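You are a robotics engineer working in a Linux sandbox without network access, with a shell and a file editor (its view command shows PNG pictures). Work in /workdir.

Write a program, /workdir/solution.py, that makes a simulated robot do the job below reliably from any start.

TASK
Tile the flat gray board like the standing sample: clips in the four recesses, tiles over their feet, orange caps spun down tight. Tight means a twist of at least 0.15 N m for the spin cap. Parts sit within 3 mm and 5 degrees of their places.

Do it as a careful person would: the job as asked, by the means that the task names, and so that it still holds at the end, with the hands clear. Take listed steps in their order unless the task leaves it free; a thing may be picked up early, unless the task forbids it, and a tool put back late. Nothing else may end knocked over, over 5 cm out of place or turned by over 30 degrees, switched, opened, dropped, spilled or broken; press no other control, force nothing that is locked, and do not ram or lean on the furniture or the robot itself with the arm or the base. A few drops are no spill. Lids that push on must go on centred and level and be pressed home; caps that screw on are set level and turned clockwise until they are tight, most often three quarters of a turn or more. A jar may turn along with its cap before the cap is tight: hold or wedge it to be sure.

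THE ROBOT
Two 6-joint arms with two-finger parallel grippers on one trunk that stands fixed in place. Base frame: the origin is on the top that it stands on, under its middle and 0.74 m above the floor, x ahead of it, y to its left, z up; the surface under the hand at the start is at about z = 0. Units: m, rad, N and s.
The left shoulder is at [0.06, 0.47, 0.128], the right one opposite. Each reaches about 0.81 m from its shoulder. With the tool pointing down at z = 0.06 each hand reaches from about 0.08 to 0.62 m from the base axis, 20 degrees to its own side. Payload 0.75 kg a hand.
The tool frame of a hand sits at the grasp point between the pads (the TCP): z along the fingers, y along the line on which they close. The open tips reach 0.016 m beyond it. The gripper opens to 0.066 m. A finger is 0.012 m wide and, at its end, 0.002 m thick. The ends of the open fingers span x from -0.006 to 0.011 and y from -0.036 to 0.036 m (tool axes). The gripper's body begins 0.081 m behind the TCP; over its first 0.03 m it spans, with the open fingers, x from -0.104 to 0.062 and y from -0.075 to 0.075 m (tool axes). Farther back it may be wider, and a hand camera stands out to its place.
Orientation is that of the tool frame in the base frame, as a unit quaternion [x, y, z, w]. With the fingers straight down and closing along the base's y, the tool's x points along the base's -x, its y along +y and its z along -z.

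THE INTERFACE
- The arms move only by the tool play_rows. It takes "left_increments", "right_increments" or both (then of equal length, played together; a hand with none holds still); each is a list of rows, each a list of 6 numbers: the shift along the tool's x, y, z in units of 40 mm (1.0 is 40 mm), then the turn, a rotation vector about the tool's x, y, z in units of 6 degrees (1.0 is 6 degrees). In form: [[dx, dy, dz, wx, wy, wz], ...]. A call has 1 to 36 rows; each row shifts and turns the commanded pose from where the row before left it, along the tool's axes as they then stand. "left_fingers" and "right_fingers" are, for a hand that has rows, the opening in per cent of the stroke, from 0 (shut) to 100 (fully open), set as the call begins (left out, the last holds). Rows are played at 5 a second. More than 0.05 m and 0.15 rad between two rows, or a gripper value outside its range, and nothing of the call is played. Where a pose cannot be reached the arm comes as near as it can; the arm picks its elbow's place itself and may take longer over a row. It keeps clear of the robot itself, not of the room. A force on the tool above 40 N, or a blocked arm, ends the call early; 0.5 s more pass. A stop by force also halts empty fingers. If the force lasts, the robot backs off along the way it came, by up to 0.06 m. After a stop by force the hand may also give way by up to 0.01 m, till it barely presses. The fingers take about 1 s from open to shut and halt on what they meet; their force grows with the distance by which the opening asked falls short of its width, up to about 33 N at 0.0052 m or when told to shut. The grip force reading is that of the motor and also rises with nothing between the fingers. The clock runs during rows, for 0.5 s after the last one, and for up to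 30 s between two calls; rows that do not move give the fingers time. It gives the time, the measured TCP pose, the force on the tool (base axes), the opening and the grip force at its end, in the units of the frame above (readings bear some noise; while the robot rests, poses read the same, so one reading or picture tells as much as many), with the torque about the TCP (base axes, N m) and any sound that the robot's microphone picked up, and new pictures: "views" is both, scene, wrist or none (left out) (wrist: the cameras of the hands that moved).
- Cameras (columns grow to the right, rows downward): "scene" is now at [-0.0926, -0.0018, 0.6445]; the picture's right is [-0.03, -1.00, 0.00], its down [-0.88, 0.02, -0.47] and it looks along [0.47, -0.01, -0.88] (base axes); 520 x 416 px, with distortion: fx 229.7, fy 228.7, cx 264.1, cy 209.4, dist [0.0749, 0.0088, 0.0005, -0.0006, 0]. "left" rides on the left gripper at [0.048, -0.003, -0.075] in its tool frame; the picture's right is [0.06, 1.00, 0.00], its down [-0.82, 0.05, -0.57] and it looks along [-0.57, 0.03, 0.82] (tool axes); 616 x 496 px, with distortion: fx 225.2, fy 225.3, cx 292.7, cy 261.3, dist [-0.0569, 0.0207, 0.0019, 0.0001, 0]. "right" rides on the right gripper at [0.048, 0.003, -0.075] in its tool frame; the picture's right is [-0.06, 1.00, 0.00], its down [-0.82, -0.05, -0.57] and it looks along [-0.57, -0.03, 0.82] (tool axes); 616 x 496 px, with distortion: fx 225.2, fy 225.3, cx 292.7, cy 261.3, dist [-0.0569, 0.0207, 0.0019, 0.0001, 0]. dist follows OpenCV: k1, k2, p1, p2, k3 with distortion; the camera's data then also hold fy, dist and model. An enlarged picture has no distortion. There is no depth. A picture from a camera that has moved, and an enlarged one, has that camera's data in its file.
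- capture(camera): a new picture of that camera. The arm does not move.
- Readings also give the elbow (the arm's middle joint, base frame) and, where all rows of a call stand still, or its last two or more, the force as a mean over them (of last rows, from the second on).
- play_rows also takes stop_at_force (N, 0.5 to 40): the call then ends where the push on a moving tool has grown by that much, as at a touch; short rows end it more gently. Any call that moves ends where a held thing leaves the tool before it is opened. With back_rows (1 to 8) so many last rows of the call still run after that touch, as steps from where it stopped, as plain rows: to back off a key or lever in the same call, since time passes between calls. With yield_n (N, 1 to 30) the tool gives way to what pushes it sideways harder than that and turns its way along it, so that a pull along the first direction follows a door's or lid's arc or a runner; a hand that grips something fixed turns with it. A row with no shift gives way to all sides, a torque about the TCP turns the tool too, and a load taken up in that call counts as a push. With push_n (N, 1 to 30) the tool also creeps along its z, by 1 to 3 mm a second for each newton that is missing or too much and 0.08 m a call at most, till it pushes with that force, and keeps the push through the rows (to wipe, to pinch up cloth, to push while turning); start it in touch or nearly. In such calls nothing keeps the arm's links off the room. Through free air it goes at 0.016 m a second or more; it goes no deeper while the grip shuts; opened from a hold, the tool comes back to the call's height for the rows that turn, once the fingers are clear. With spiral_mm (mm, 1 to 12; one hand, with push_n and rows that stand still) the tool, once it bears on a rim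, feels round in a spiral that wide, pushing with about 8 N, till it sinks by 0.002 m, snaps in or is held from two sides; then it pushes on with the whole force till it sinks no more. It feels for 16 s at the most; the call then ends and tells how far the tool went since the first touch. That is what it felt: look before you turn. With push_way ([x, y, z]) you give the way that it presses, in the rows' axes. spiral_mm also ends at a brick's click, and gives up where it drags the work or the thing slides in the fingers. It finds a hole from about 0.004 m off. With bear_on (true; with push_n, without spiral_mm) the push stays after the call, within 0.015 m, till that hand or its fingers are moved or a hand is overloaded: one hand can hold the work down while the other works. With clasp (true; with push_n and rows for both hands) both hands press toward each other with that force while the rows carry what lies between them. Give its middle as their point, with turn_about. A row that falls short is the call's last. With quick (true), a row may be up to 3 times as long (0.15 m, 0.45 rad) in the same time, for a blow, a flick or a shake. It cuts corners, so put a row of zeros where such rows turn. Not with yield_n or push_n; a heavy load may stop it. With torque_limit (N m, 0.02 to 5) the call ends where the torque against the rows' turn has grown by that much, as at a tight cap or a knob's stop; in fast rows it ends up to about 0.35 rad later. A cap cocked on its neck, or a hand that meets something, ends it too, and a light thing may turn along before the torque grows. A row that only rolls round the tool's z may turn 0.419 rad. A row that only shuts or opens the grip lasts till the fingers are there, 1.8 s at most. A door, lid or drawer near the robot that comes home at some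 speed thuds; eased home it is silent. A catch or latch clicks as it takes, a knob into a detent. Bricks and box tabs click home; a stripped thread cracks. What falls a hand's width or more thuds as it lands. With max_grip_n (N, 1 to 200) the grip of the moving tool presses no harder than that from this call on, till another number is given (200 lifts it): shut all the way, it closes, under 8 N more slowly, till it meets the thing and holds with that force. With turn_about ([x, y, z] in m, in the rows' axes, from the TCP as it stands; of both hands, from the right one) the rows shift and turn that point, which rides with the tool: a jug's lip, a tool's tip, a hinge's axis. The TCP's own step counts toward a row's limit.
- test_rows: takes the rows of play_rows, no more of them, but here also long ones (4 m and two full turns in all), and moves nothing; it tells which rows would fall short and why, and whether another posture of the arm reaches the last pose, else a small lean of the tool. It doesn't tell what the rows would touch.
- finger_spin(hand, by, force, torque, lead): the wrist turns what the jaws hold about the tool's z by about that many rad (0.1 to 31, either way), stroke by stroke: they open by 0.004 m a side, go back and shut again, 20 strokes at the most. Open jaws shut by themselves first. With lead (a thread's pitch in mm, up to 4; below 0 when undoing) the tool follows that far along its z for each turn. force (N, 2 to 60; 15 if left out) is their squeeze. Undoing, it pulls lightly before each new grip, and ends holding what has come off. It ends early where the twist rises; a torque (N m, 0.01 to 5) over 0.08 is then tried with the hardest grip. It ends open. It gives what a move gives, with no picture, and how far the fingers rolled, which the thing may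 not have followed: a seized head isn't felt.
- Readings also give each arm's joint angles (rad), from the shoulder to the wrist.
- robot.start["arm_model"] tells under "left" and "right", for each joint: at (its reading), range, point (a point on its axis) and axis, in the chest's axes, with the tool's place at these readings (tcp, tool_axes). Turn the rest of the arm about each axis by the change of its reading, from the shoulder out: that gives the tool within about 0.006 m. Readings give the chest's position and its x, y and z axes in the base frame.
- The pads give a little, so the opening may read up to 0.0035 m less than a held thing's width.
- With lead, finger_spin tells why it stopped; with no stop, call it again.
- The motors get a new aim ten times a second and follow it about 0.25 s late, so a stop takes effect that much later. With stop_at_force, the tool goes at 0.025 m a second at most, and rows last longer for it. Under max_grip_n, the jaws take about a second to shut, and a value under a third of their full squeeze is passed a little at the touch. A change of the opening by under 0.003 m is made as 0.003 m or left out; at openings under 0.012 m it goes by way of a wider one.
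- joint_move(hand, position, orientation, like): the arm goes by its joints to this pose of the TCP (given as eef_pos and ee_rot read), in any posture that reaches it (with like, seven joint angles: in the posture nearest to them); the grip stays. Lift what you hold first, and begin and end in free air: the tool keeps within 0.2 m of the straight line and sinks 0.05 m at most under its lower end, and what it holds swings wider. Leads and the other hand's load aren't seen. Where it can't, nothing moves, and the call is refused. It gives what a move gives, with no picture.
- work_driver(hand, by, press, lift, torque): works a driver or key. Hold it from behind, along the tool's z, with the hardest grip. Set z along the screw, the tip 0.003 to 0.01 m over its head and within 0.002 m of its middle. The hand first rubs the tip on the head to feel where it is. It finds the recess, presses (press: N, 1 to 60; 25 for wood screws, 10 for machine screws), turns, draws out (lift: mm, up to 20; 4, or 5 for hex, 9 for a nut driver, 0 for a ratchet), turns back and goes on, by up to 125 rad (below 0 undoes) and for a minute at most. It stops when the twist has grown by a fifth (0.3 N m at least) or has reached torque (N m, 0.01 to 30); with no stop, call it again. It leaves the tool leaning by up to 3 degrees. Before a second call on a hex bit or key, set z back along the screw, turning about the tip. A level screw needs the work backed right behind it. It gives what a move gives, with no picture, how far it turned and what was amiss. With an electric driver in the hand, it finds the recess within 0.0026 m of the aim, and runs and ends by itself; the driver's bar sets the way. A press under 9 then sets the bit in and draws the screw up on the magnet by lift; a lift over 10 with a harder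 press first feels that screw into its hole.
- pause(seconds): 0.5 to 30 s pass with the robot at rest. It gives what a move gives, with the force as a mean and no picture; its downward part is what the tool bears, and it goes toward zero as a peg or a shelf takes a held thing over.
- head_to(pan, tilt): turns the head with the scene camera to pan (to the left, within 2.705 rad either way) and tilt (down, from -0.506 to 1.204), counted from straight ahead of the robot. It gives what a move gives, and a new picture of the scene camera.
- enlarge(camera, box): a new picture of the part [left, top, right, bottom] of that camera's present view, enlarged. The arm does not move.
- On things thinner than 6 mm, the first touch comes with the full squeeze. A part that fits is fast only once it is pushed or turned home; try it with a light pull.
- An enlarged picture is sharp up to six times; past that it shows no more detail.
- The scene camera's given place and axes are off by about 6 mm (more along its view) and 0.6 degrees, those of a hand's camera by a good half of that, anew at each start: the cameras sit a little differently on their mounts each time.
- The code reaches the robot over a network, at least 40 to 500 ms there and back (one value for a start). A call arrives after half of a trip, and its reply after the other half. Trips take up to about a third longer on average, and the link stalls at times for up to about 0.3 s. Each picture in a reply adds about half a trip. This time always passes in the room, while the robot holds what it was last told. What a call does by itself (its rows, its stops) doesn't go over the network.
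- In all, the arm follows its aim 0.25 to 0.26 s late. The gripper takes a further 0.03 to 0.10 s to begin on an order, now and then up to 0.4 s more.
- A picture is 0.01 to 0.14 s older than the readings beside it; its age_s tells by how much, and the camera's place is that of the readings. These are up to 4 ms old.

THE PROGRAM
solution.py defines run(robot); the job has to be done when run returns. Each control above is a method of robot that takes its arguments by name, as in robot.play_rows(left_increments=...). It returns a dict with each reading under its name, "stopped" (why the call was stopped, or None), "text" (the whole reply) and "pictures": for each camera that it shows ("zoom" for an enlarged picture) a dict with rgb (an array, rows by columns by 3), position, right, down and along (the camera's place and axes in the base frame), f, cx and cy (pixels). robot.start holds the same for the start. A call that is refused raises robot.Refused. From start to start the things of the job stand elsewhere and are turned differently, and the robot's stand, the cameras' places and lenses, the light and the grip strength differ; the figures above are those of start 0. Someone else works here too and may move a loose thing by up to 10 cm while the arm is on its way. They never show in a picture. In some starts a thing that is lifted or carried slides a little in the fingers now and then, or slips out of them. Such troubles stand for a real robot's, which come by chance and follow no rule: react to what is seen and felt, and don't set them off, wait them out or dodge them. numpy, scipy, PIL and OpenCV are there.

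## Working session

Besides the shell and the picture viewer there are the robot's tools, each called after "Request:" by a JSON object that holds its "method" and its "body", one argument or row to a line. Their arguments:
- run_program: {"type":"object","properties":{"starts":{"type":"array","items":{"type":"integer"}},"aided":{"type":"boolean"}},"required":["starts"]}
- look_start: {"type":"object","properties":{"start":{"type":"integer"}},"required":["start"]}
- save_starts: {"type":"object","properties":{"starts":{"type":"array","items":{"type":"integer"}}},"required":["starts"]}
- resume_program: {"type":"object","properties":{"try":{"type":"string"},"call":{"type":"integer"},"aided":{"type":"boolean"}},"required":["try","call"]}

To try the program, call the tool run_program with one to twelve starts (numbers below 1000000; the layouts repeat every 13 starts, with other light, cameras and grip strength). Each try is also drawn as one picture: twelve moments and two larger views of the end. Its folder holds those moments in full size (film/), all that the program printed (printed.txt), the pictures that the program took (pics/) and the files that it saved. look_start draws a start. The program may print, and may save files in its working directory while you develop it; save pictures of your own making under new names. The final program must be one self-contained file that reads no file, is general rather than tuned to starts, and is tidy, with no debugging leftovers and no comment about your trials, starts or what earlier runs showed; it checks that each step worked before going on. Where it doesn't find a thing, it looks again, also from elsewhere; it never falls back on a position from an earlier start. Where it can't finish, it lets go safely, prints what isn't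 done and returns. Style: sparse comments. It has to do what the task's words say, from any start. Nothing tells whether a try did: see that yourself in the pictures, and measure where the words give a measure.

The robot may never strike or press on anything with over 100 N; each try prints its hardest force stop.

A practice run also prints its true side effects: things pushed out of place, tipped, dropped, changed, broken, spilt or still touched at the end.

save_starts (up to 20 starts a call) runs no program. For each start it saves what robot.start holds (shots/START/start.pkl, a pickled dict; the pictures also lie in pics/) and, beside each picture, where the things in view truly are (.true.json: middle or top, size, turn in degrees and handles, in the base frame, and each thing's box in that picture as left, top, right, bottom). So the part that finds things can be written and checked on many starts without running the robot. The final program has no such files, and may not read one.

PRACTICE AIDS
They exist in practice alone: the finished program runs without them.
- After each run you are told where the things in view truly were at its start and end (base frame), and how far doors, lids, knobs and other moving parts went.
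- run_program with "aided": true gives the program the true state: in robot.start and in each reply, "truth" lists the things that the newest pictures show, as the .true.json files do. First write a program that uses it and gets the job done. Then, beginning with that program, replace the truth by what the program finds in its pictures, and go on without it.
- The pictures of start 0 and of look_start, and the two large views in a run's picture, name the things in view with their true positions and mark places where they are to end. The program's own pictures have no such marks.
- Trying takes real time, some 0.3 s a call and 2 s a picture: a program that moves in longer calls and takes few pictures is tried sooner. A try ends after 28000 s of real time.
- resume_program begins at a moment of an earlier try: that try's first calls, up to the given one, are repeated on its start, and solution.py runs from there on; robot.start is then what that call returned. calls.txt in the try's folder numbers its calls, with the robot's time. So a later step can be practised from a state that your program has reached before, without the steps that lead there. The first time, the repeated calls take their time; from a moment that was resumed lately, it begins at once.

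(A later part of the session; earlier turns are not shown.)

View /workdir/tmp/m0.png

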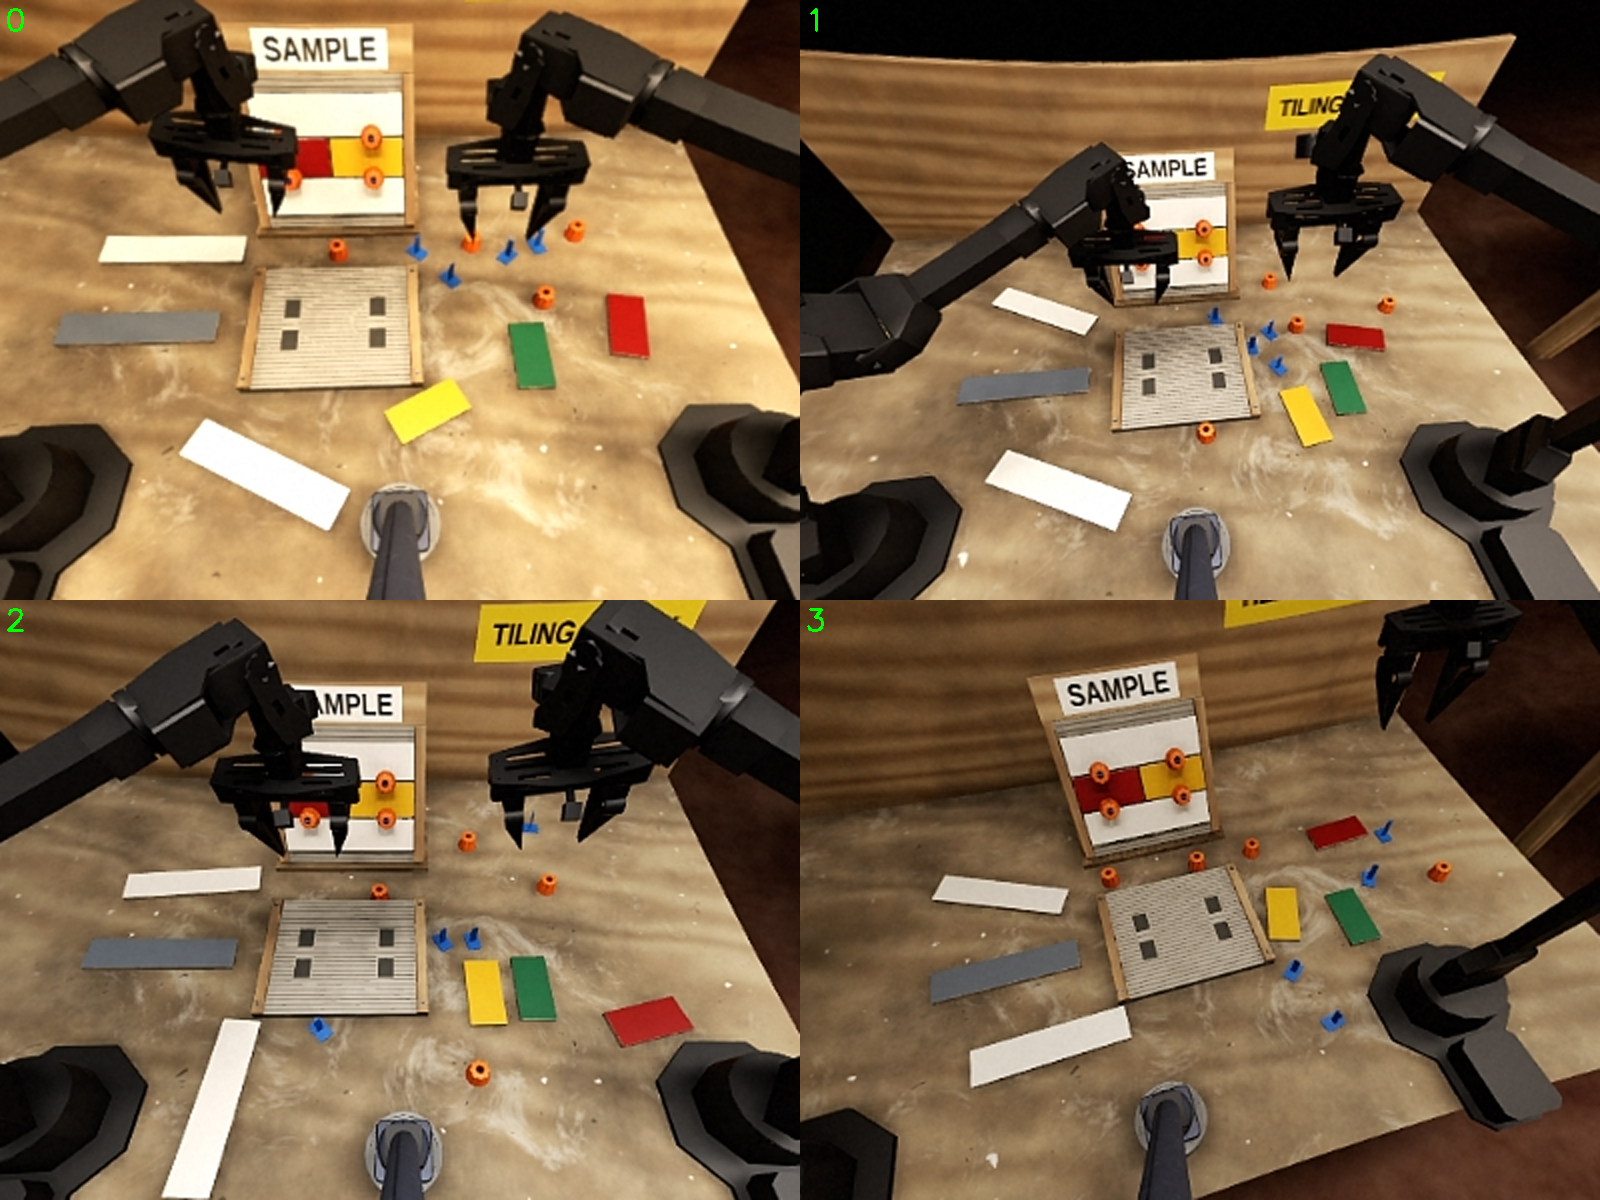

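View /workdir/tmp/m1.png

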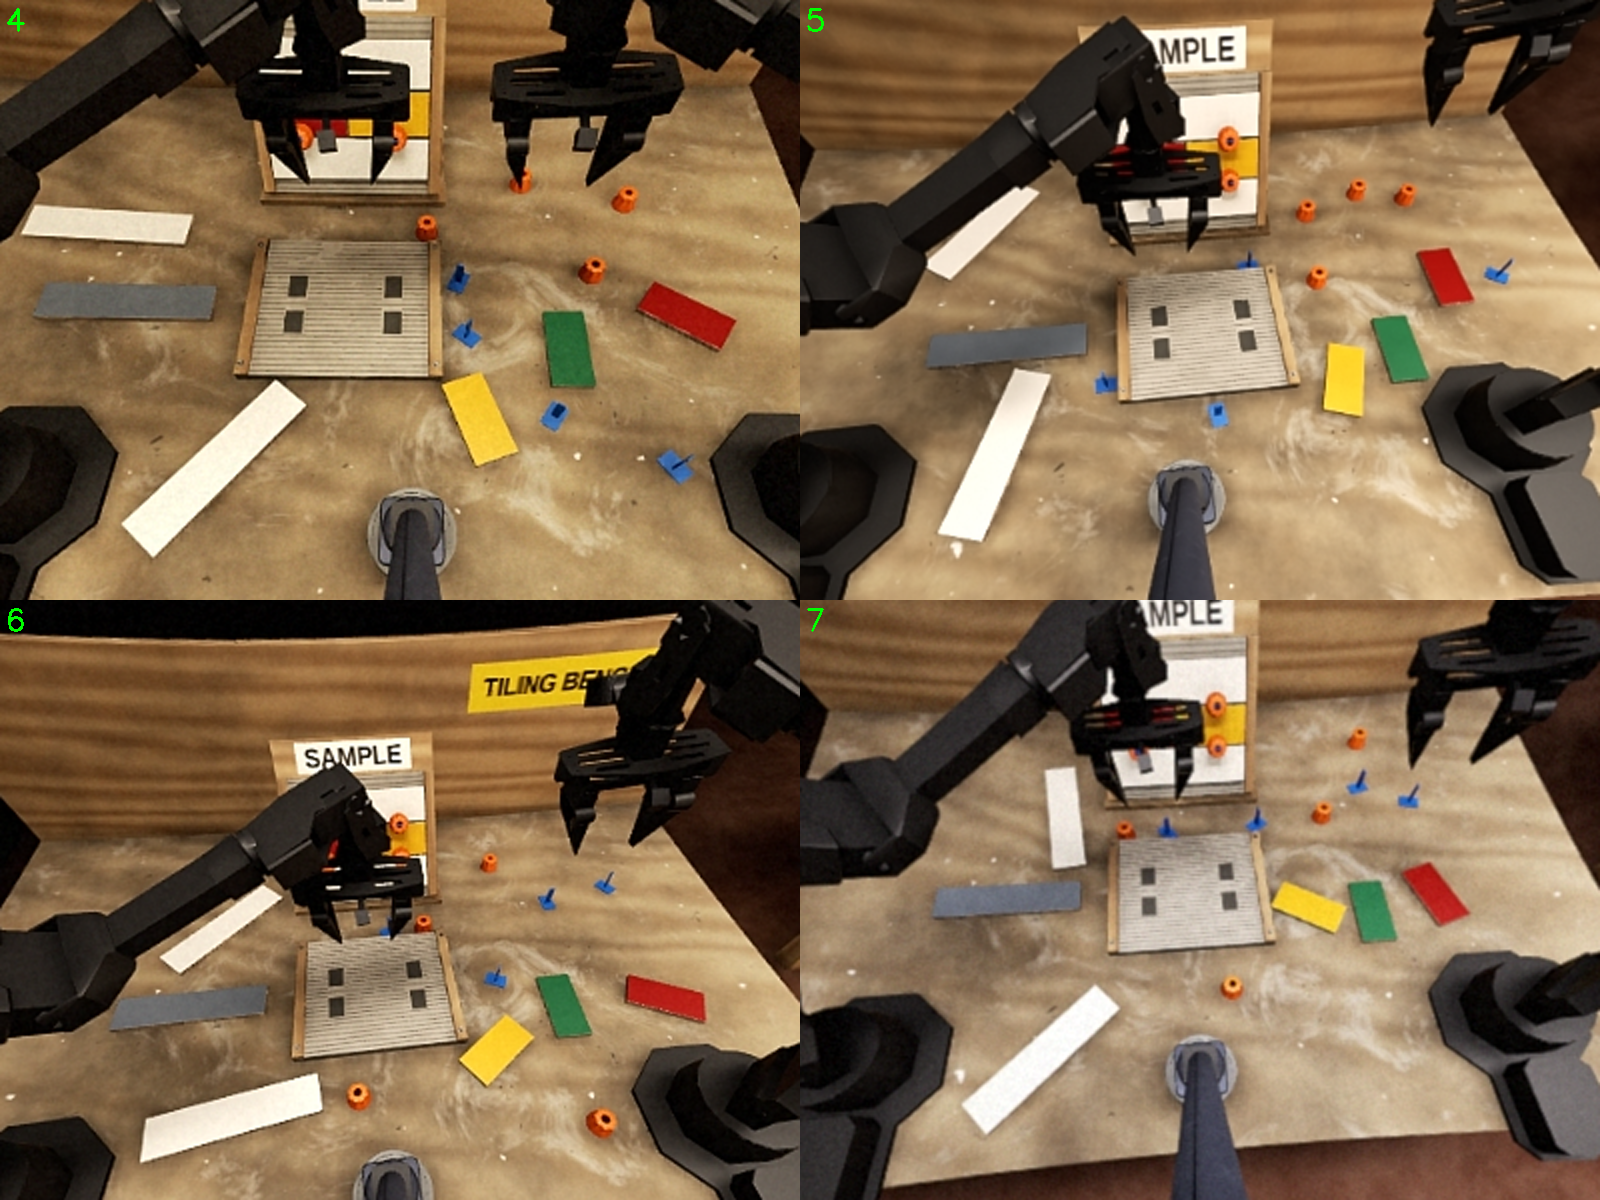

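View /workdir/tmp/m2.png

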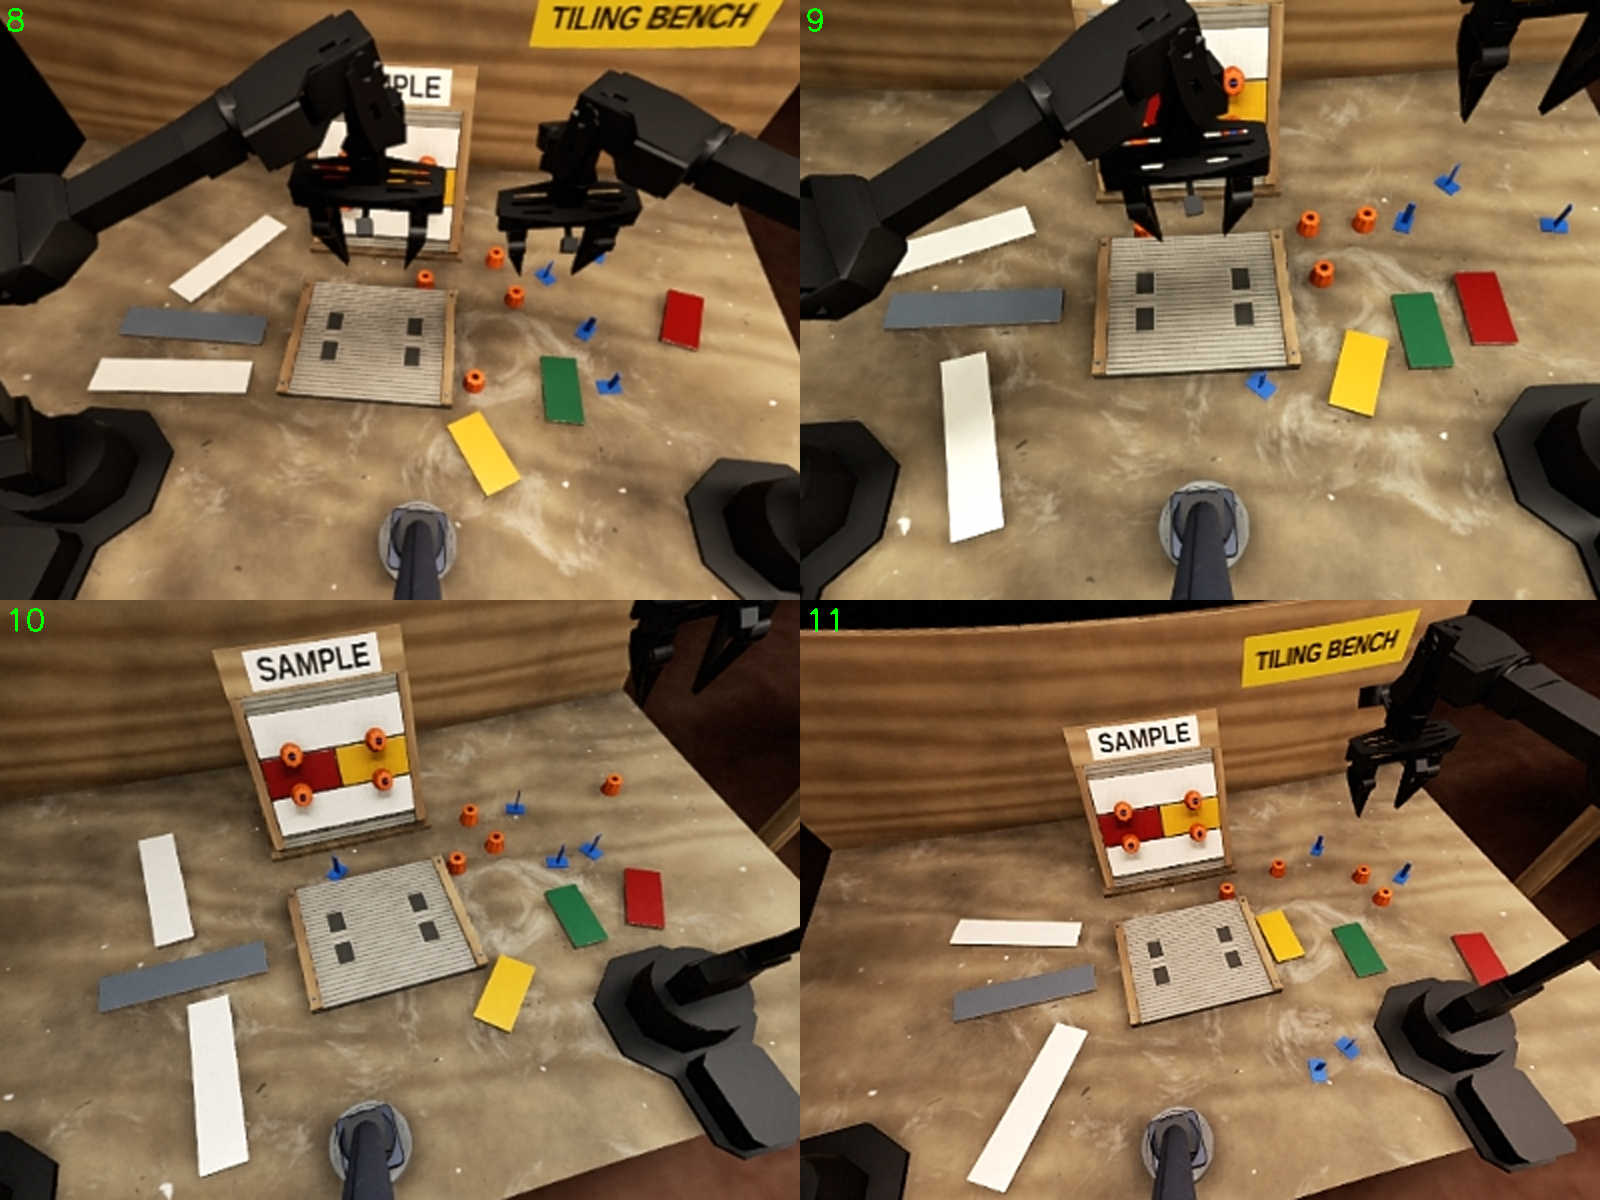

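```bash
cd /workdir; cat > solution.py <<'EOF'
import numpy as np, pickle, os
from scipy.spatial.transform import Rotation as Rot

def run(robot):
    print(os.getcwd(), [k for k in dir(robot) if not k.startswith('_')])
    st = robot.start
    print(st.keys())
    print(st.get('truth'))
    cmd = {h: (np.array(st[h+'_eef_pos']), Rot.from_quat(st[h+'_ee_rot'])) for h in ('left','right')}
    log = []
    def show(r, tag):
        print(tag, r['text'][:1500] if len(log) < 2 else [(k, r.get(k)) for k in ('t','right_eef_pos','right_ee_rot','right_ft_force','right_joint angles','stopped')])
        log.append((tag, r))
    def down(yaw, pitch=0):
        return Rot.from_euler('z', yaw, degrees=True) * Rot.from_quat([0,1,0,0]) * Rot.from_euler('y', pitch, degrees=True)
    def go(h, p, R, **kw):
        p0, R0 = cmd[h]
        p = np.array(p, float)
        rv = (R0.inv()*R).as_rotvec()
        n = int(max(2, np.ceil(np.linalg.norm(p-p0)/0.03), np.ceil(np.linalg.norm(rv)/0.12)))
        rows = []
        for i in range(n):
            Ri = R0*Rot.from_rotvec(rv*i/n)
            rows.append(list(Ri.inv().apply((p-p0)/n)/0.04)+list(np.degrees(rv/n)/6))
        rows = [[float(x) for x in r] for r in rows] + [[0]*6]*2
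        r = robot.play_rows(**{h+'_increments': rows}, **kw)
        cmd[h] = (p, R)
        show(r, f'go {h} {p}')
        return r
    go('left', [0.35,0.45,0.25], down(0))
    go('right', [0.35,-0.4,0.25], down(0))
    show(robot.capture(camera='scene'), 'scene')
    show(robot.enlarge(camera='scene', box=[175,35,285,155]), 'sample')
    show(robot.enlarge(camera='scene', box=[170,145,290,240]), 'board')
    go('right', [0.33,0.06,0.15], down(0), views='wrist')
    go('right', [0.33,0.06,0.15], down(0,30), views='wrist')
    go('right', [0.33,0.06,0.15], down(0,-30), views='wrist')
    go('right', [0.33,-0.01,0.06], down(0), views='wrist')
    go('right', [0.416,-0.099,0.08], down(-52), views='wrist')
    show(robot.enlarge(camera='right', box=[200,100,400,260]), 'clip')
    go('right', [0.363,-0.253,0.08], down(0), views='wrist')
    go('right', [0.363,-0.253,0.05], down(0), views='wrist')
    show(robot.enlarge(camera='right', box=[200,100,400,260]), 'cap')
    go('right', [0.363,-0.253,0.10], down(0), views='wrist', right_fingers=0)
    pickle.dump(log, open('log.pkl','wb'))
EOF
```

```text
(no output)
```

Request:
{"method": "run_program", "body": {
  "starts": [0],
  "aided": true
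}}

```text
start 0: the program ran to its end; ended at 26 s after 15 calls; force stops 0; side effects: none; picture: runs/003_start0/film.png
truly, at the start (base frame, m): red half tile middle [0.305, -0.379, 0.005], turned 169.0 degrees; yellow half tile middle [0.165, -0.045, 0.005], turned -63.0 degrees; white long tile middle [0.081, 0.187, 0.005], turned 62.0 degrees; white long tile middle [0.49, 0.388, 0.005], turned 90.0 degrees; leveling clip middle [0.465, -0.206, 0.022], turned -134.0 degrees; leveling clip middle [0.479, -0.043, 0.022], turned 137.0 degrees; leveling clip middle [0.486, -0.263, 0.022], turned 108.0 degrees; leveling clip middle [0.416, -0.099, 0.022], turned -52.0 degrees; spin cap middle [0.363, -0.253, 0.013], turned 38.0 degrees; spin cap middle [0.479, 0.1, 0.013], turned -147.0 degrees; spin cap middle [0.493, -0.143, 0.013], turned 138.0 degrees; spin cap middle [0.51, -0.335, 0.013], turned -76.0 degrees; green half tile middle [0.255, -0.215, 0.005], turned 0.0 degrees; grey long tile middle [0.325, 0.41, 0.005], turned -90.0 degrees
truly, at the end (base frame, m): red half tile middle [0.305, -0.379, 0.005], turned 169.0 degrees; yellow half tile middle [0.165, -0.045, 0.005], turned -63.0 degrees; white long tile middle [0.081, 0.187, 0.005], turned 62.0 degrees; white long tile middle [0.49, 0.388, 0.005], turned 90.0 degrees; leveling clip middle [0.465, -0.206, 0.022], turned -134.0 degrees; leveling clip middle [0.479, -0.043, 0.022], turned 137.0 degrees; leveling clip middle [0.486, -0.263, 0.022], turned 108.0 degrees; leveling clip middle [0.416, -0.099, 0.022], turned -52.0 degrees; spin cap middle [0.363, -0.253, 0.013], turned 38.0 degrees; spin cap middle [0.479, 0.1, 0.013], turned -147.0 degrees; spin cap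 middle [0.493, -0.143, 0.013], turned 138.0 degrees; spin cap middle [0.51, -0.335, 0.013], turned -76.0 degrees; green half tile middle [0.255, -0.215, 0.005], turned 0.0 degrees; grey long tile middle [0.325, 0.41, 0.005], turned -90.0 degrees
ne), ('right_ft_force', None), ('right_joint angles', None), ('stopped', None)]
go right [0.33 0.06 0.15] [('t', 10.3), ('right_eef_pos', [0.3297, 0.0199, 0.16]), ('right_ee_rot', [-0.001, 1.0, 0.0, 0.0]), ('right_ft_force', [-1.3, -2.6, -0.4]), ('right_joint angles', [1.068, 0.944, 0.0, 0.271, 0.0, 1.925, 1.066]), ('stopped', None)]
go right [0.33 0.06 0.15] [('t', 11.2), ('right_eef_pos', [0.3288, 0.0203, 0.1606]), ('right_ee_rot', [-0.002, 1.0, 0.002, -0.002]), ('right_ft_force', [-0.8, -1.7, -0.7]), ('right_joint angles', [1.068, 0.946, 0.0, 0.265, 0.007, 1.929, 1.066]), ('stopped', None)]
go right [0.33 0.06 0.15] [('t', 14.2), ('right_eef_pos', [0.3331, 0.0194, 0.1528]), ('right_ee_rot', [0.001, 0.869, -0.003, 0.495]), ('right_ft_force', [0.8, 2.4, -0.6]), ('right_joint angles', [1.367, 0.585, 0.0, 1.292, -1.091, 1.253, 1.738]), ('stopped', None)]
go right [ 0.33 -0.01  0.06] [('t', 16.3), ('right_eef_pos', [0.3781, -0.0512, 0.0737]), ('right_ee_rot', [0.002, 0.967, -0.006, 0.254]), ('right_ft_force', [2.7, 4.1, 0.2]), ('right_joint angles', [1.089, 0.508, 0.0, 1.452, -0.545, 1.012, 1.347]), ('stopped', None)]
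go right [ 0.416 -0.099  0.08 ] [('t', 19.1), ('right_eef_pos', [0.4397, -0.1383, 0.1294]), ('right_ee_rot', [0.424, 0.871, 0.105, 0.225]), ('right_ft_force', [3.0, 1.9, 0.0]), ('right_joint angles', [0.866, 0.321, 0.0, 1.552, -0.461, 0.984, 1.972]), ('stopped', None)]
clip [('t', None), ('right_eef_pos', None), ('right_ee_rot', None), ('right_ft_force', None), ('right_joint angles', None), ('stopped', None)]
go right [ 0.363 -0.253  0.08 ] [('t', 22.1), ('right_eef_pos', [0.3937, -0.2938, 0.1099]), ('right_ee_rot', [0.004, 0.969, 0.003, 0.248]), ('right_ft_force', [2.3, 2.3, 0.4]), ('right_joint angles', [0.637, -0.084, 0.0, 2.168, -0.457, 0.695, 0.944]), ('stopped', None)]
go right [ 0.363 -0.253  0.05 ] [('t', 23.6), ('right_eef_pos', [0.4085, -0.2919, 0.0892]), ('right_ee_rot', [0.004, 0.967, 0.007, 0.255]), ('right_ft_force', [-0.1, 0.2, 2.2]), ('right_joint angles', [0.613, -0.012, 0.0, 2.169, -0.497, 0.606, 0.979]), ('stopped', None)]
cap [('t', None), ('right_eef_pos', None), ('right_ee_rot', None), ('right_ft_force', None), ('right_joint angles', None), ('stopped', None)]
go right [ 0.363 -0.253  0.1  ] [('t', 25.4), ('right_eef_pos', [0.3841, -0.296, 0.1238]), ('right_ee_rot', [0.002, 0.969, 0.0, 0.248]), ('right_ft_force', [2.0, 1.8, -1.6]), ('right_joint angles', [0.653, -0.134, 0.0, 2.168, -0.443, 0.75, 0.927]), ('stopped', None)]
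```

```bash
cd /workdir; ls runs/003_start0 runs/003_start0/pics; head -c 7000 runs/003_start0/printed.txt | cut -c1-1200; cat runs/003_start0/calls.txt | cut -c1-200
```

```text
runs/003_start0:
calls.txt
film
film.png
log.pkl
pics
printed.txt
solution.py

runs/003_start0/pics:
000_left.json
000_left.png
000_right.json
000_right.png
000_scene.json
000_scene.png
004_scene.json
004_scene.png
005_zoom.json
005_zoom.png
006_zoom.json
006_zoom.png
007_right.json
007_right.png
008_right.json
008_right.png
010_right.json
010_right.png
011_right.json
011_right.png
013_right.json
013_right.png
014_zoom.json
014_zoom.png
015_right.json
015_right.png
017_right.json
017_right.png
018_zoom.json
018_zoom.png
019_right.json
019_right.png
/workdir/runs/003_start0 ['Refused', 'start']
dict_keys(['stopped', 'text', 't', 'left_eef_pos', 'left_ee_rot', 'left_ft_force', 'left_torque', 'left_gripper_width', 'left_grip_force', 'left_joint angles', 'left_elbow', 'right_eef_pos', 'right_ee_rot', 'right_ft_force', 'right_torque', 'right_gripper_width', 'right_grip_force', 'right_joint angles', 'right_elbow', 'chest position', 'chest axes', 'head pan, tilt', 'truth', 'pictures', 'arm_model'])
[{'name': 'red half tile', 'centre': [0.305, -0.379, 0.005], 'size': [0.118, 0.058, 0.01], 'yaw': 169.0, 'tilt': 0, 'foot_top_z': [0.0, 0.01]}, {'name': 'yellow half tile', 'centre': [0.165, -0.045, 0.005], 'size': [0.118, 0.058, 0.01], 'yaw': -63.0, 'tilt': 0, 'foot_top_z': [0.0, 0.01]}, {'name': 'white long tile', 'centre': [0.081, 0.187, 0.005], 'size': [0.24, 0.058, 0.01], 'yaw': 62.0, 'tilt': 0, 'foot_top_z': [0.0, 0.01]}, {'name': 'white long tile', 'centre': [0.49, 0.388, 0.005], 'size': [0.24, 0.058, 0.01], 'yaw': 90.0, 'tilt': 0, 'foot_top_z': [0.0, 0.01]}, {'name': 'leveling clip', 'centre': [0.465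, -0.206, 0.022], 'size': [0.024, 0.036, 0.043], 'yaw': -134.0, 'tilt': 0, 'foot_top_z': [0.0, 0.043]}, {'name': 'leveling clip', 'centre': [0.479, -0.043, 0.022], 'size': [0.024, 0.036, 0.043], 'yaw': 137.0, 'tilt': 0, 'foot_top_z': [0.0, 0.043]}, {'name': 'leveling clip', 'centre': [0.486, -0.263, 0.022], 'size': [0.024, 0.036, 0.043], 'yaw': 108.0, 'tilt': 0, 'foot_top_z': [0.0, 0.043]}, {'name': 'leveling clip', 'centre': [0.416, -0.099, 0.022], 'size': [0.024, 0.036, 0.043], 'yaw': -52.0, 'tilt': 0, 'foot_top_z': [0.0, 0.043]}, {'name': 'spin cap', 'centre': [0.363, -0.253,
go left [0.35 0.45 0.25] t: 2.8
left_eef_pos: [0.3504, 0.4504, 0.2505]
left_ee_rot: [-0.001, 1.0, -0.004, -0.003]
left_ft_force: [2.8, 0.0, 1.3]
left_mean force: [3.28, 0.04, 1.03]
left_torque: [0.04, -0.05, 0.01]
left_gripper_width: 0.0659
left_grip_force: 0.0
left_joint angles: [0.061, -0.22, 0.0, 1.737, 0.009, 1.632, 0.063]
left_elbow: [0.053, 0.4699, 0.4339]
right_eef_pos: [0.3249, -0.1358, 0.2149]
right_ee_rot: [-0.002, 1.0, -0.006, -0.006]
right_ft_force: [0.5, 0.6, 0.2]
right_mean force: [0.3, 0.45, -0.35]
right_torque: [0.02, -0.06, 0.02]
right_gripper_width: 0.0659
right_grip_force: 0.0
right_joint angles: [0.899, 0.243, 0.0, 1.297, 0.002, 1.62, 0.895]
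right_elbow: [0.1411, -0.368, 0.4051]
left joints allow a turn about the tool's z of: [2.967, -2.967]
chest position: [-0.0001, 0.0001, 0.128]
chest axes: [[1.0, 0.0, 0.0], [0.0, 1.0, 0.0], [0.0, 0.0, 1.0]]
head pan, tilt: [-0.026, 1.077]
go right [ 0.35 -0.4   0.25] t: 5.9
left_eef_pos: [0.3499, 0.4504, 0.2504]
left_ee_rot: [-0.001, 1.0, -0.004, -0.003]
left_ft_force: [2.0, -0.5, 0.8]
left_mean force: [2.34, -0.23, 0.56]
left_torque: [0.03, -0.07, 0.01]
left_gripper_width: 0.0659
left_grip_force: 0.0
left_joint angles: [0.061, -0.222, 0.0, 1.738, 0.01, 1.632, 0.063]
left_elbow: [0.052, 0.4701, 0.4341]
right_eef_pos: [0.3521, -0.4015, 0.2472]
right_ee_rot: [0.0, 1.0, 0.003, -0.003]
right_ft_force: [3.7, 0.8, 1.2]
right_mean force: [3.17, 0.79, 1.24]
right_torque: [-0.01, -0.11, -0.02]
right_gripper_width: 0.0659
right_grip_force: 0.1
right_joint angles: [0.225, -0.192, 0.0, 1.719, 0.009, 1.618, 0.223]
right_elbow: [0.061, -0.4699, 0.4338]
right joints allow a turn about the tool's z of: [2.793, -3.142]
chest position: [-0.0001, 0.0001, 0.128]
chest axes: [[1.0, 0.0, 0.0], [0.0, 1.0, 0.0], [0.0, 0.0, 1.0]]
head pan, tilt: [-0.026, 1.077]
scene [('t', None), ('right_eef_pos', None), ('right_ee_rot', None), ('right_ft_force', None), ('right_joint angles', None), ('stopped', None)]
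sample [('t', None), ('right_eef_pos', None), ('right_ee_rot', None), ('right_ft_force', None), ('right_joint angles', None), ('stopped', None)]
board [('t', None), ('right_eef_pos', None), ('right_ee_rot', None), ('right_ft_force', None), ('right_joint angles', None), ('stopped', None)]
go right [0.33 0.06 0.15] [('t', 10.3), ('right_eef_pos', [0.3297, 0.0199, 0.16]), ('right_ee_rot', [-0.001, 1.0, 0.0, 0.0]), ('right_ft_force', [-1.3, -2.6, -0.4]), ('right_joint angles', [1.068, 0.944, 0.0, 0.271, 0.0, 1.925, 1.066]), ('stopped', None)]
go right [0.33 0.06 0.15] [('t', 11.2), ('right_eef_pos', [0.3288, 0.0203, 0.1606]), ('right_ee_rot', [-0.002, 1.0, 0.002, -0.002]), ('right_ft_force', [-0.8, -1.7, -0.7]), ('right_joint angles', [1.068, 0.946, 0.0, 0.265, 0.007, 1.929, 1.066]), ('stopped', None)]
go right [0.33 0.06 0.15] [('t', 14.2), ('right_eef_pos', [0.3331, 0.0194, 0.1528]), ('right_ee_rot', [0.001, 0.869, -0.003, 0.495]), ('right_ft_force', [0.8, 2.4, -0.6]), ('right_joint angles', [1.367, 0.585, 0.0, 1.292, -1.091, 1.253, 1.738]), ('stopped', None)]
go right [ 0.33 -0.01  0.06] [('t', 16.3), ('right_eef_pos', [0.3781, -0.0512, 0.0737]), ('right_ee_rot', [0.002, 0.967, -0.006, 0.254]), ('right_ft_force', [2.7, 4.1, 0.2]), ('right_joint angles', [1.089, 0.508, 0.0, 1.452, -0.545, 1.012, 1.347]), ('stopped', None)]
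go right [ 0.416 -0.099  0.08 ] [('t', 19.1), ('right_eef_pos', [0.4397, -0.1383, 0.1294]), ('right_ee_rot', [0.424, 0.871, 0.105, 0.225]), ('right_ft_force', [3.0, 1.9, 0.0]), ('right_joint angles', [0.866, 0.321, 0.0, 1.552, -0.461, 0.984, 1.972]), ('stopped', None)]
clip [('t', None), ('right_eef_pos', None), ('right_ee_rot', None), ('right_ft_force', None), ('right_joint angles', None), ('stopped', None)]
go right [ 0.363 -0.253  0.08 ] [('t', 22.1), ('right_eef_pos', [0.3937, -0.2938, 0.1099]), ('right_ee_rot', [0.004, 0.969, 0.003, 0.248]), ('right_ft_force', [2.3, 2.3, 0.4]), ('right_joint angles', [0.637, -0.084, 0.0, 2.168, -0.457, 0.695, 0.944]), ('stopped', None)]
go right [ 0.363 -0.253  0.05 ] [('t', 23.6), ('right_eef_pos', [0.4085, -0.2919, 0.0892]), ('right_ee_rot', [0.004, 0.967, 0.007, 0.255]), ('right_ft_force', [-0.1, 0.2, 2.2]), ('right_joint angles', [0.613, -0.012, 0.0, 2.169, -0.497, 0.606, 0.979]), ('stopped', None)]
cap [('t', None), ('right_eef_pos', None), ('right_ee_rot', None), ('right_ft_force', None), ('right_joint angles', None), ('stopped', None)]
go right [ 0.363 -0.253  0.1  ] [('t', 25.4), ('right_eef_pos', [0.3841, -0.296, 0.1238]), ('right_ee_rot', [0.002, 0.969, 0.0, 0.248]), ('right
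1 2.8 s play_rows
2 5.9 s play_rows
3 6.0 s capture
4 6.2 s enlarge
5 6.5 s enlarge
6 10.3 s play_rows
7 11.2 s play_rows
8 14.2 s play_rows
9 16.3 s play_rows
10 19.1 s play_rows
11 19.3 s enlarge
12 22.1 s play_rows
13 23.6 s play_rows
14 23.9 s enlarge
15 25.4 s play_rows
```

```bash
cd /workdir; cat > mont.py <<'EOF'
import sys,cv2,numpy as np
def mont(files,out,cols=2,w=640):
    ims=[]
    for f in files:
        im=cv2.imread(f) if isinstance(f,str) else f
        im=cv2.resize(im,(w,int(im.shape[0]*w/im.shape[1])),interpolation=cv2.INTER_AREA if im.shape[1]>w else cv2.INTER_CUBIC)
        if isinstance(f,str): cv2.putText(im,f.split('/')[-1][:-4],(4,16),0,0.55,(0,255,0),1)
        ims.append(im)
    H=max(i.shape[0] for i in ims)
    ims=[np.pad(i,((0,H-i.shape[0]),(0,0),(0,0))) for i in ims]
    while len(ims)%cols: ims.append(ims[0]*0)
    cv2.imwrite(out,np.vstack([np.hstack(ims[i:i+cols]) for i in range(0,len(ims),cols)]))
if __name__=='__main__':
    mont(sys.argv[3:],'/workdir/tmp/m.png',int(sys.argv[1]),int(sys.argv[2]))
EOF
cd runs/003_start0/pics; cat 005_zoom.json; python3 -c "
import cv2;print(cv2.imread('005_zoom.png').shape,cv2.imread('014_zoom.png').shape)"; python3 /workdir/mont.py 3 600 005_zoom.png 006_zoom.png 007_right.png 013_right.png 017_right.png 019_right.png
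```

```text
{"position": [-0.0926, -0.0018, 0.6445], "right": [-0.0265, -0.9996, 0.0], "down": [-0.8802, 0.0233, -0.4741], "along": [0.4739, -0.0126, -0.8805], "f": 839.1, "cx": 382.1, "cy": 613.8, "age_s": 0.042}(417, 520, 3) (500, 616, 3)
```

View /workdir/tmp/m.png

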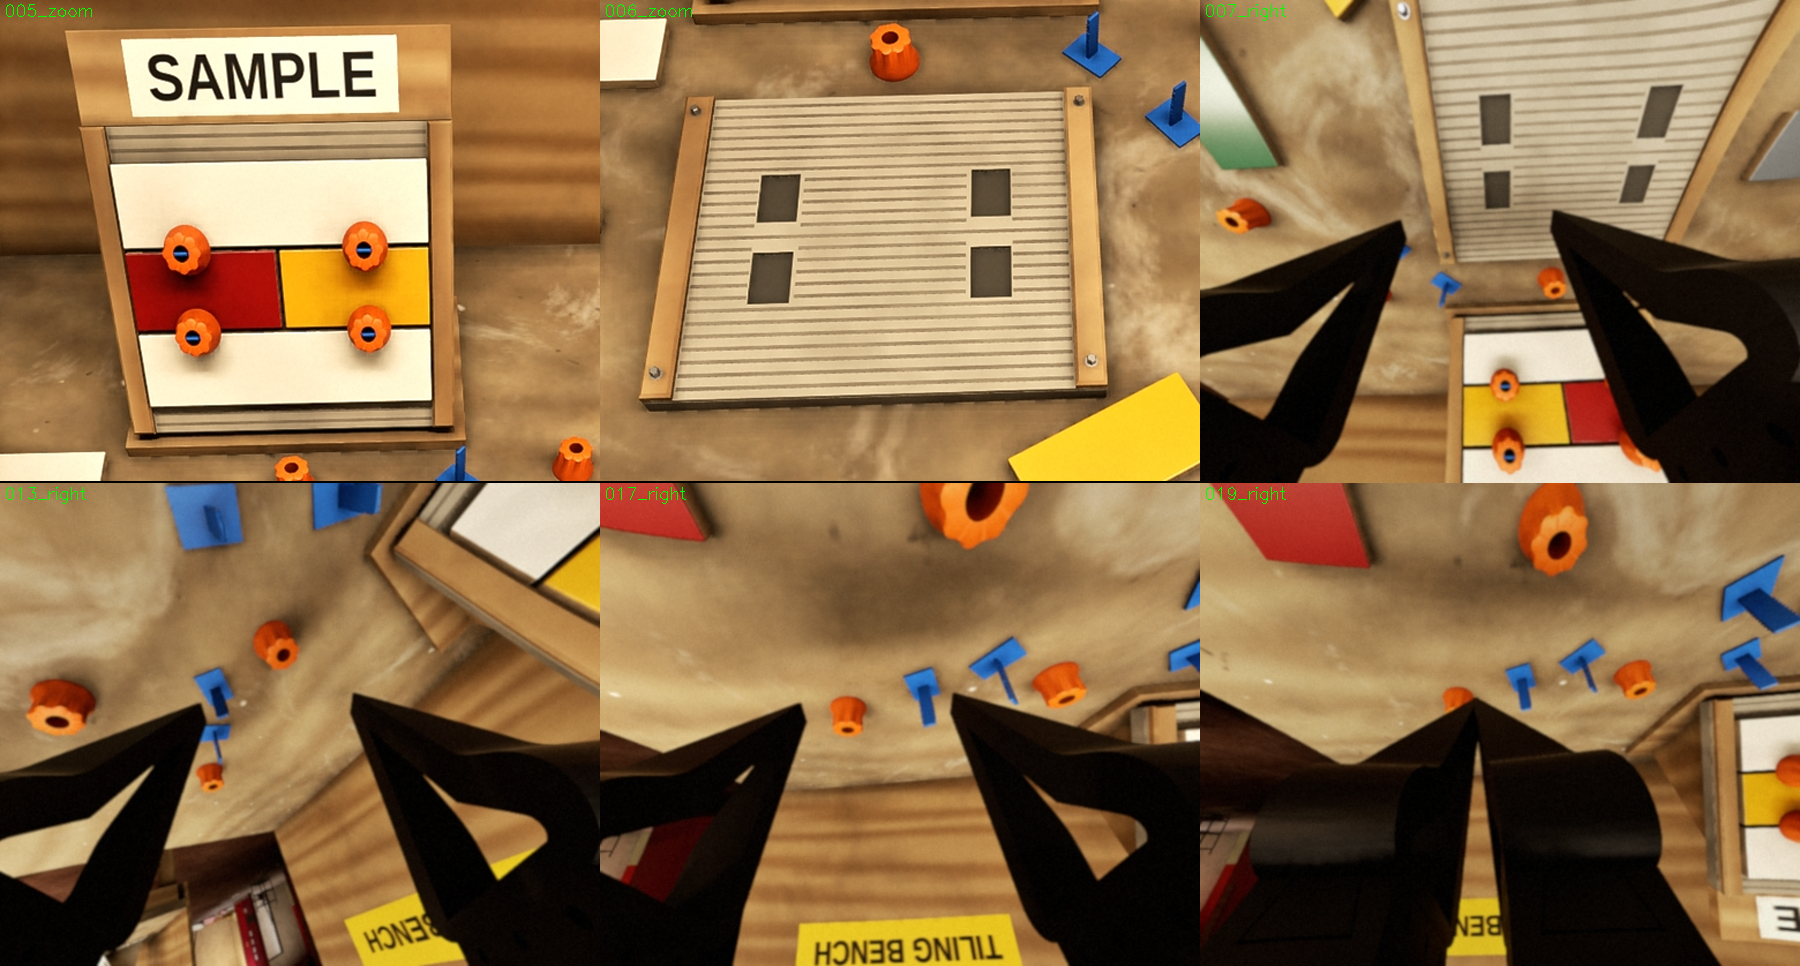

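```bash
cd /workdir; python3 - <<'EOF'
import pickle,numpy as np
from scipy.spatial.transform import Rotation as Rot
np.set_printoptions(precision=4,suppress=True,linewidth=150)
for s in (0,3,5):
  d=pickle.load(open(f'shots/{s}/start.pkl','rb'))
  for h in ('left','right'):
    m=d['arm_model'][h]
    q0=np.array(m['at']);P=np.array(m['point']);A=np.array(m['axis'])
    # zero configuration
    R=np.eye(3);t=np.zeros(3);Ps=[];As=[]
    for i in range(7):
        Ps.append(R@P[i]+t);As.append(R@A[i])
        if i==2: continue
        Ri=Rot.from_rotvec(-A[i]/np.linalg.norm(A[i])*q0[i]).as_matrix()
        t=t+R@(P[i]-Ri@P[i]);R=R@Ri
    if s==0 or h=='left':
      print(s,h);print(np.hstack([Ps,As]));print(R@m['tcp']+t, np.array(m['tool_axes'])@R.T)
    p=d['pictures'][h];Rt=Rot.from_quat(d[h+'_ee_rot']).as_matrix()
    print('cam',Rt.T@(p['position']-d[h+'_eef_pos']),Rt.T@p['right'],Rt.T@p['along'],p['f'],p['cx'],p['cy'],p['rgb'].shape,p['dist'])
for s in range(13):
  d=pickle.load(open(f'shots/{s}/start.pkl','rb'))
  p=d['pictures']['scene'];print(s,p['f'],p['cx'],p['cy'],p['rgb'].shape,p['dist'],d['pictures']['left']['f'],d['pictures']['left']['rgb'].shape,d['left_gripper_width'],d['arm_model']['left']['point'][0])
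EOF
```

```text
0 left
[[ 0.06    0.47   -0.048   0.      0.     -1.    ]
 [ 0.06    0.47    0.     -0.      1.      0.    ]
 [ 0.06    0.47    0.      0.      0.      0.    ]
 [ 0.1195  0.47    0.3    -0.      1.      0.    ]
 [ 0.1196  0.47    0.5001 -0.0001  0.0001 -1.    ]
 [ 0.1195  0.47    0.6    -0.      1.      0.    ]
 [ 0.1195  0.47    0.7047 -0.0001 -0.     -1.    ]]
[0.1194 0.4699 0.7997] [[ 1.     -0.0008  0.0007]
 [ 0.0008  1.     -0.    ]
 [-0.0007  0.      1.    ]]
cam [ 0.0468 -0.0034 -0.0747] [ 0.0602  0.9981 -0.0004] [-0.5736  0.0349  0.8184] 225.2 292.7 261.3 (496, 616, 3) [-0.0569  0.0207  0.0019  0.0001  0.    ]
0 right
[[ 0.06   -0.47   -0.048   0.      0.      1.    ]
 [ 0.06   -0.47    0.     -0.0001  1.      0.    ]
 [ 0.06   -0.47    0.      0.      0.      0.    ]
 [ 0.1195 -0.47    0.3    -0.0001  1.      0.    ]
 [ 0.1195 -0.47    0.5    -0.     -0.      1.    ]
 [ 0.1194 -0.47    0.6    -0.0002  1.      0.    ]
 [ 0.1194 -0.4701  0.7048 -0.0001 -0.      1.    ]]
[ 0.1194 -0.47    0.7997] [[ 1.      0.001   0.001 ]
 [-0.0011  1.      0.    ]
 [-0.0009 -0.      1.    ]]
cam [ 0.0475  0.0036 -0.0751] [-0.0602  0.9981  0.    ] [-0.574  -0.0346  0.8182] 225.2 292.7 261.3 (496, 616, 3) [-0.0569  0.0207  0.0019  0.0001  0.    ]
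3 left
[[ 0.06    0.47   -0.048   0.      0.     -1.    ]
 [ 0.06    0.47    0.      0.      1.      0.    ]
 [ 0.06    0.47    0.      0.      0.      0.    ]
 [ 0.1195  0.47    0.3     0.      1.      0.    ]
 [ 0.1195  0.47    0.5    -0.      0.     -1.    ]
 [ 0.1195  0.47    0.6001 -0.      1.     -0.0001]
 [ 0.1195  0.47    0.7048  0.     -0.     -1.    ]]
[0.1194 0.4701 0.7998] [[ 1.     -0.0007  0.0008]
 [ 0.0007  1.     -0.    ]
 [-0.0008  0.      1.    ]]
cam [ 0.047  -0.0029 -0.0744] [ 0.0606  0.9982 -0.0013] [-0.5738  0.0358  0.8182] 225.2 292.7 261.3 (496, 616, 3) [-0.0569  0.0207  0.0019  0.0001  0.    ]
cam [ 0.0479  0.0035 -0.0752] [-0.0606  0.9982 -0.0024] [-0.5738 -0.0329  0.8183] 225.2 292.7 261.3 (496, 616, 3) [-0.0569  0.0207  0.0019  0.0001  0.    ]
5 left
[[ 0.06    0.47   -0.048   0.      0.     -1.    ]
 [ 0.06    0.47    0.      0.0001  1.      0.    ]
 [ 0.06    0.47    0.      0.      0.      0.    ]
 [ 0.1196  0.47    0.3     0.0001  1.     -0.    ]
 [ 0.1196  0.47    0.5    -0.     -0.0001 -1.    ]
 [ 0.1195  0.4701  0.6    -0.      1.     -0.    ]
 [ 0.1196  0.47    0.7047  0.      0.     -1.    ]]
[0.1195 0.47   0.7997] [[ 1.     -0.0009  0.0008]
 [ 0.0009  1.     -0.    ]
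 [-0.0008 -0.      1.    ]]
cam [ 0.0468 -0.0027 -0.0746] [ 0.0606  0.9982 -0.0001] [-0.5718  0.0347  0.8197] 225.2 292.7 261.3 (496, 616, 3) [-0.0569  0.0207  0.0019  0.0001  0.    ]
cam [ 0.0482  0.0037 -0.0751] [-0.0596  0.9983 -0.0009] [-0.5733 -0.0334  0.8187] 225.2 292.7 261.3 (496, 616, 3) [-0.0569  0.0207  0.0019  0.0001  0.    ]
0 229.7 264.1 209.4 (416, 520, 3) [ 0.0749  0.0088  0.0005 -0.0006  0.    ] 225.2 (496, 616, 3) 0.0659 [0.06, 0.47, -0.048]
1 182.5 264.1 209.4 (416, 520, 3) [ 0.0749  0.0088  0.0005 -0.0006  0.    ] 225.2 (496, 616, 3) 0.0659 [0.06, 0.47, -0.048]
2 216.5 264.1 209.4 (416, 520, 3) [ 0.0749  0.0088  0.0005 -0.0006  0.    ] 225.2 (496, 616, 3) 0.066 [0.06, 0.47, -0.048]
3 204.0 264.1 209.4 (416, 520, 3) [ 0.0749  0.0088  0.0005 -0.0006  0.    ] 225.2 (496, 616, 3) 0.066 [0.06, 0.47, -0.048]
4 258.1 264.1 209.4 (416, 520, 3) [ 0.0749  0.0088  0.0005 -0.0006  0.    ] 225.2 (496, 616, 3) 0.066 [0.06, 0.47, -0.048]
5 215.6 264.1 209.4 (416, 520, 3) [ 0.0749  0.0088  0.0005 -0.0006  0.    ] 225.2 (496, 616, 3) 0.0661 [0.06, 0.47, -0.048]
6 212.9 264.1 209.4 (416, 520, 3) [ 0.0749  0.0088  0.0005 -0.0006  0.    ] 225.2 (496, 616, 3) 0.066 [0.06, 0.47, -0.048]
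7 208.3 264.1 209.4 (416, 520, 3) [ 0.0749  0.0088  0.0005 -0.0006  0.    ] 225.2 (496, 616, 3) 0.0661 [0.06, 0.47, -0.048]
8 220.4 264.1 209.4 (416, 520, 3) [ 0.0749  0.0088  0.0005 -0.0006  0.    ] 225.2 (496, 616, 3) 0.0661 [0.06, 0.47, -0.048]
9 256.5 264.1 209.4 (416, 520, 3) [ 0.0749  0.0088  0.0005 -0.0006  0.    ] 225.2 (496, 616, 3) 0.066 [0.06, 0.47, -0.048]
10 231.6 264.1 209.4 (416, 520, 3) [ 0.0749  0.0088  0.0005 -0.0006  0.    ] 225.2 (496, 616, 3) 0.066 [0.06, 0.47, -0.048]
11 196.0 264.1 209.4 (416, 520, 3) [ 0.0749  0.0088  0.0005 -0.0006  0.    ] 225.2 (496, 616, 3) 0.066 [0.06, 0.47, -0.048]
12 183.3 264.1 209.4 (416, 520, 3) [ 0.0749  0.0088  0.0005 -0.0006  0.    ] 225.2 (496, 616, 3) 0.066 [0.06, 0.47, -0.048]
```

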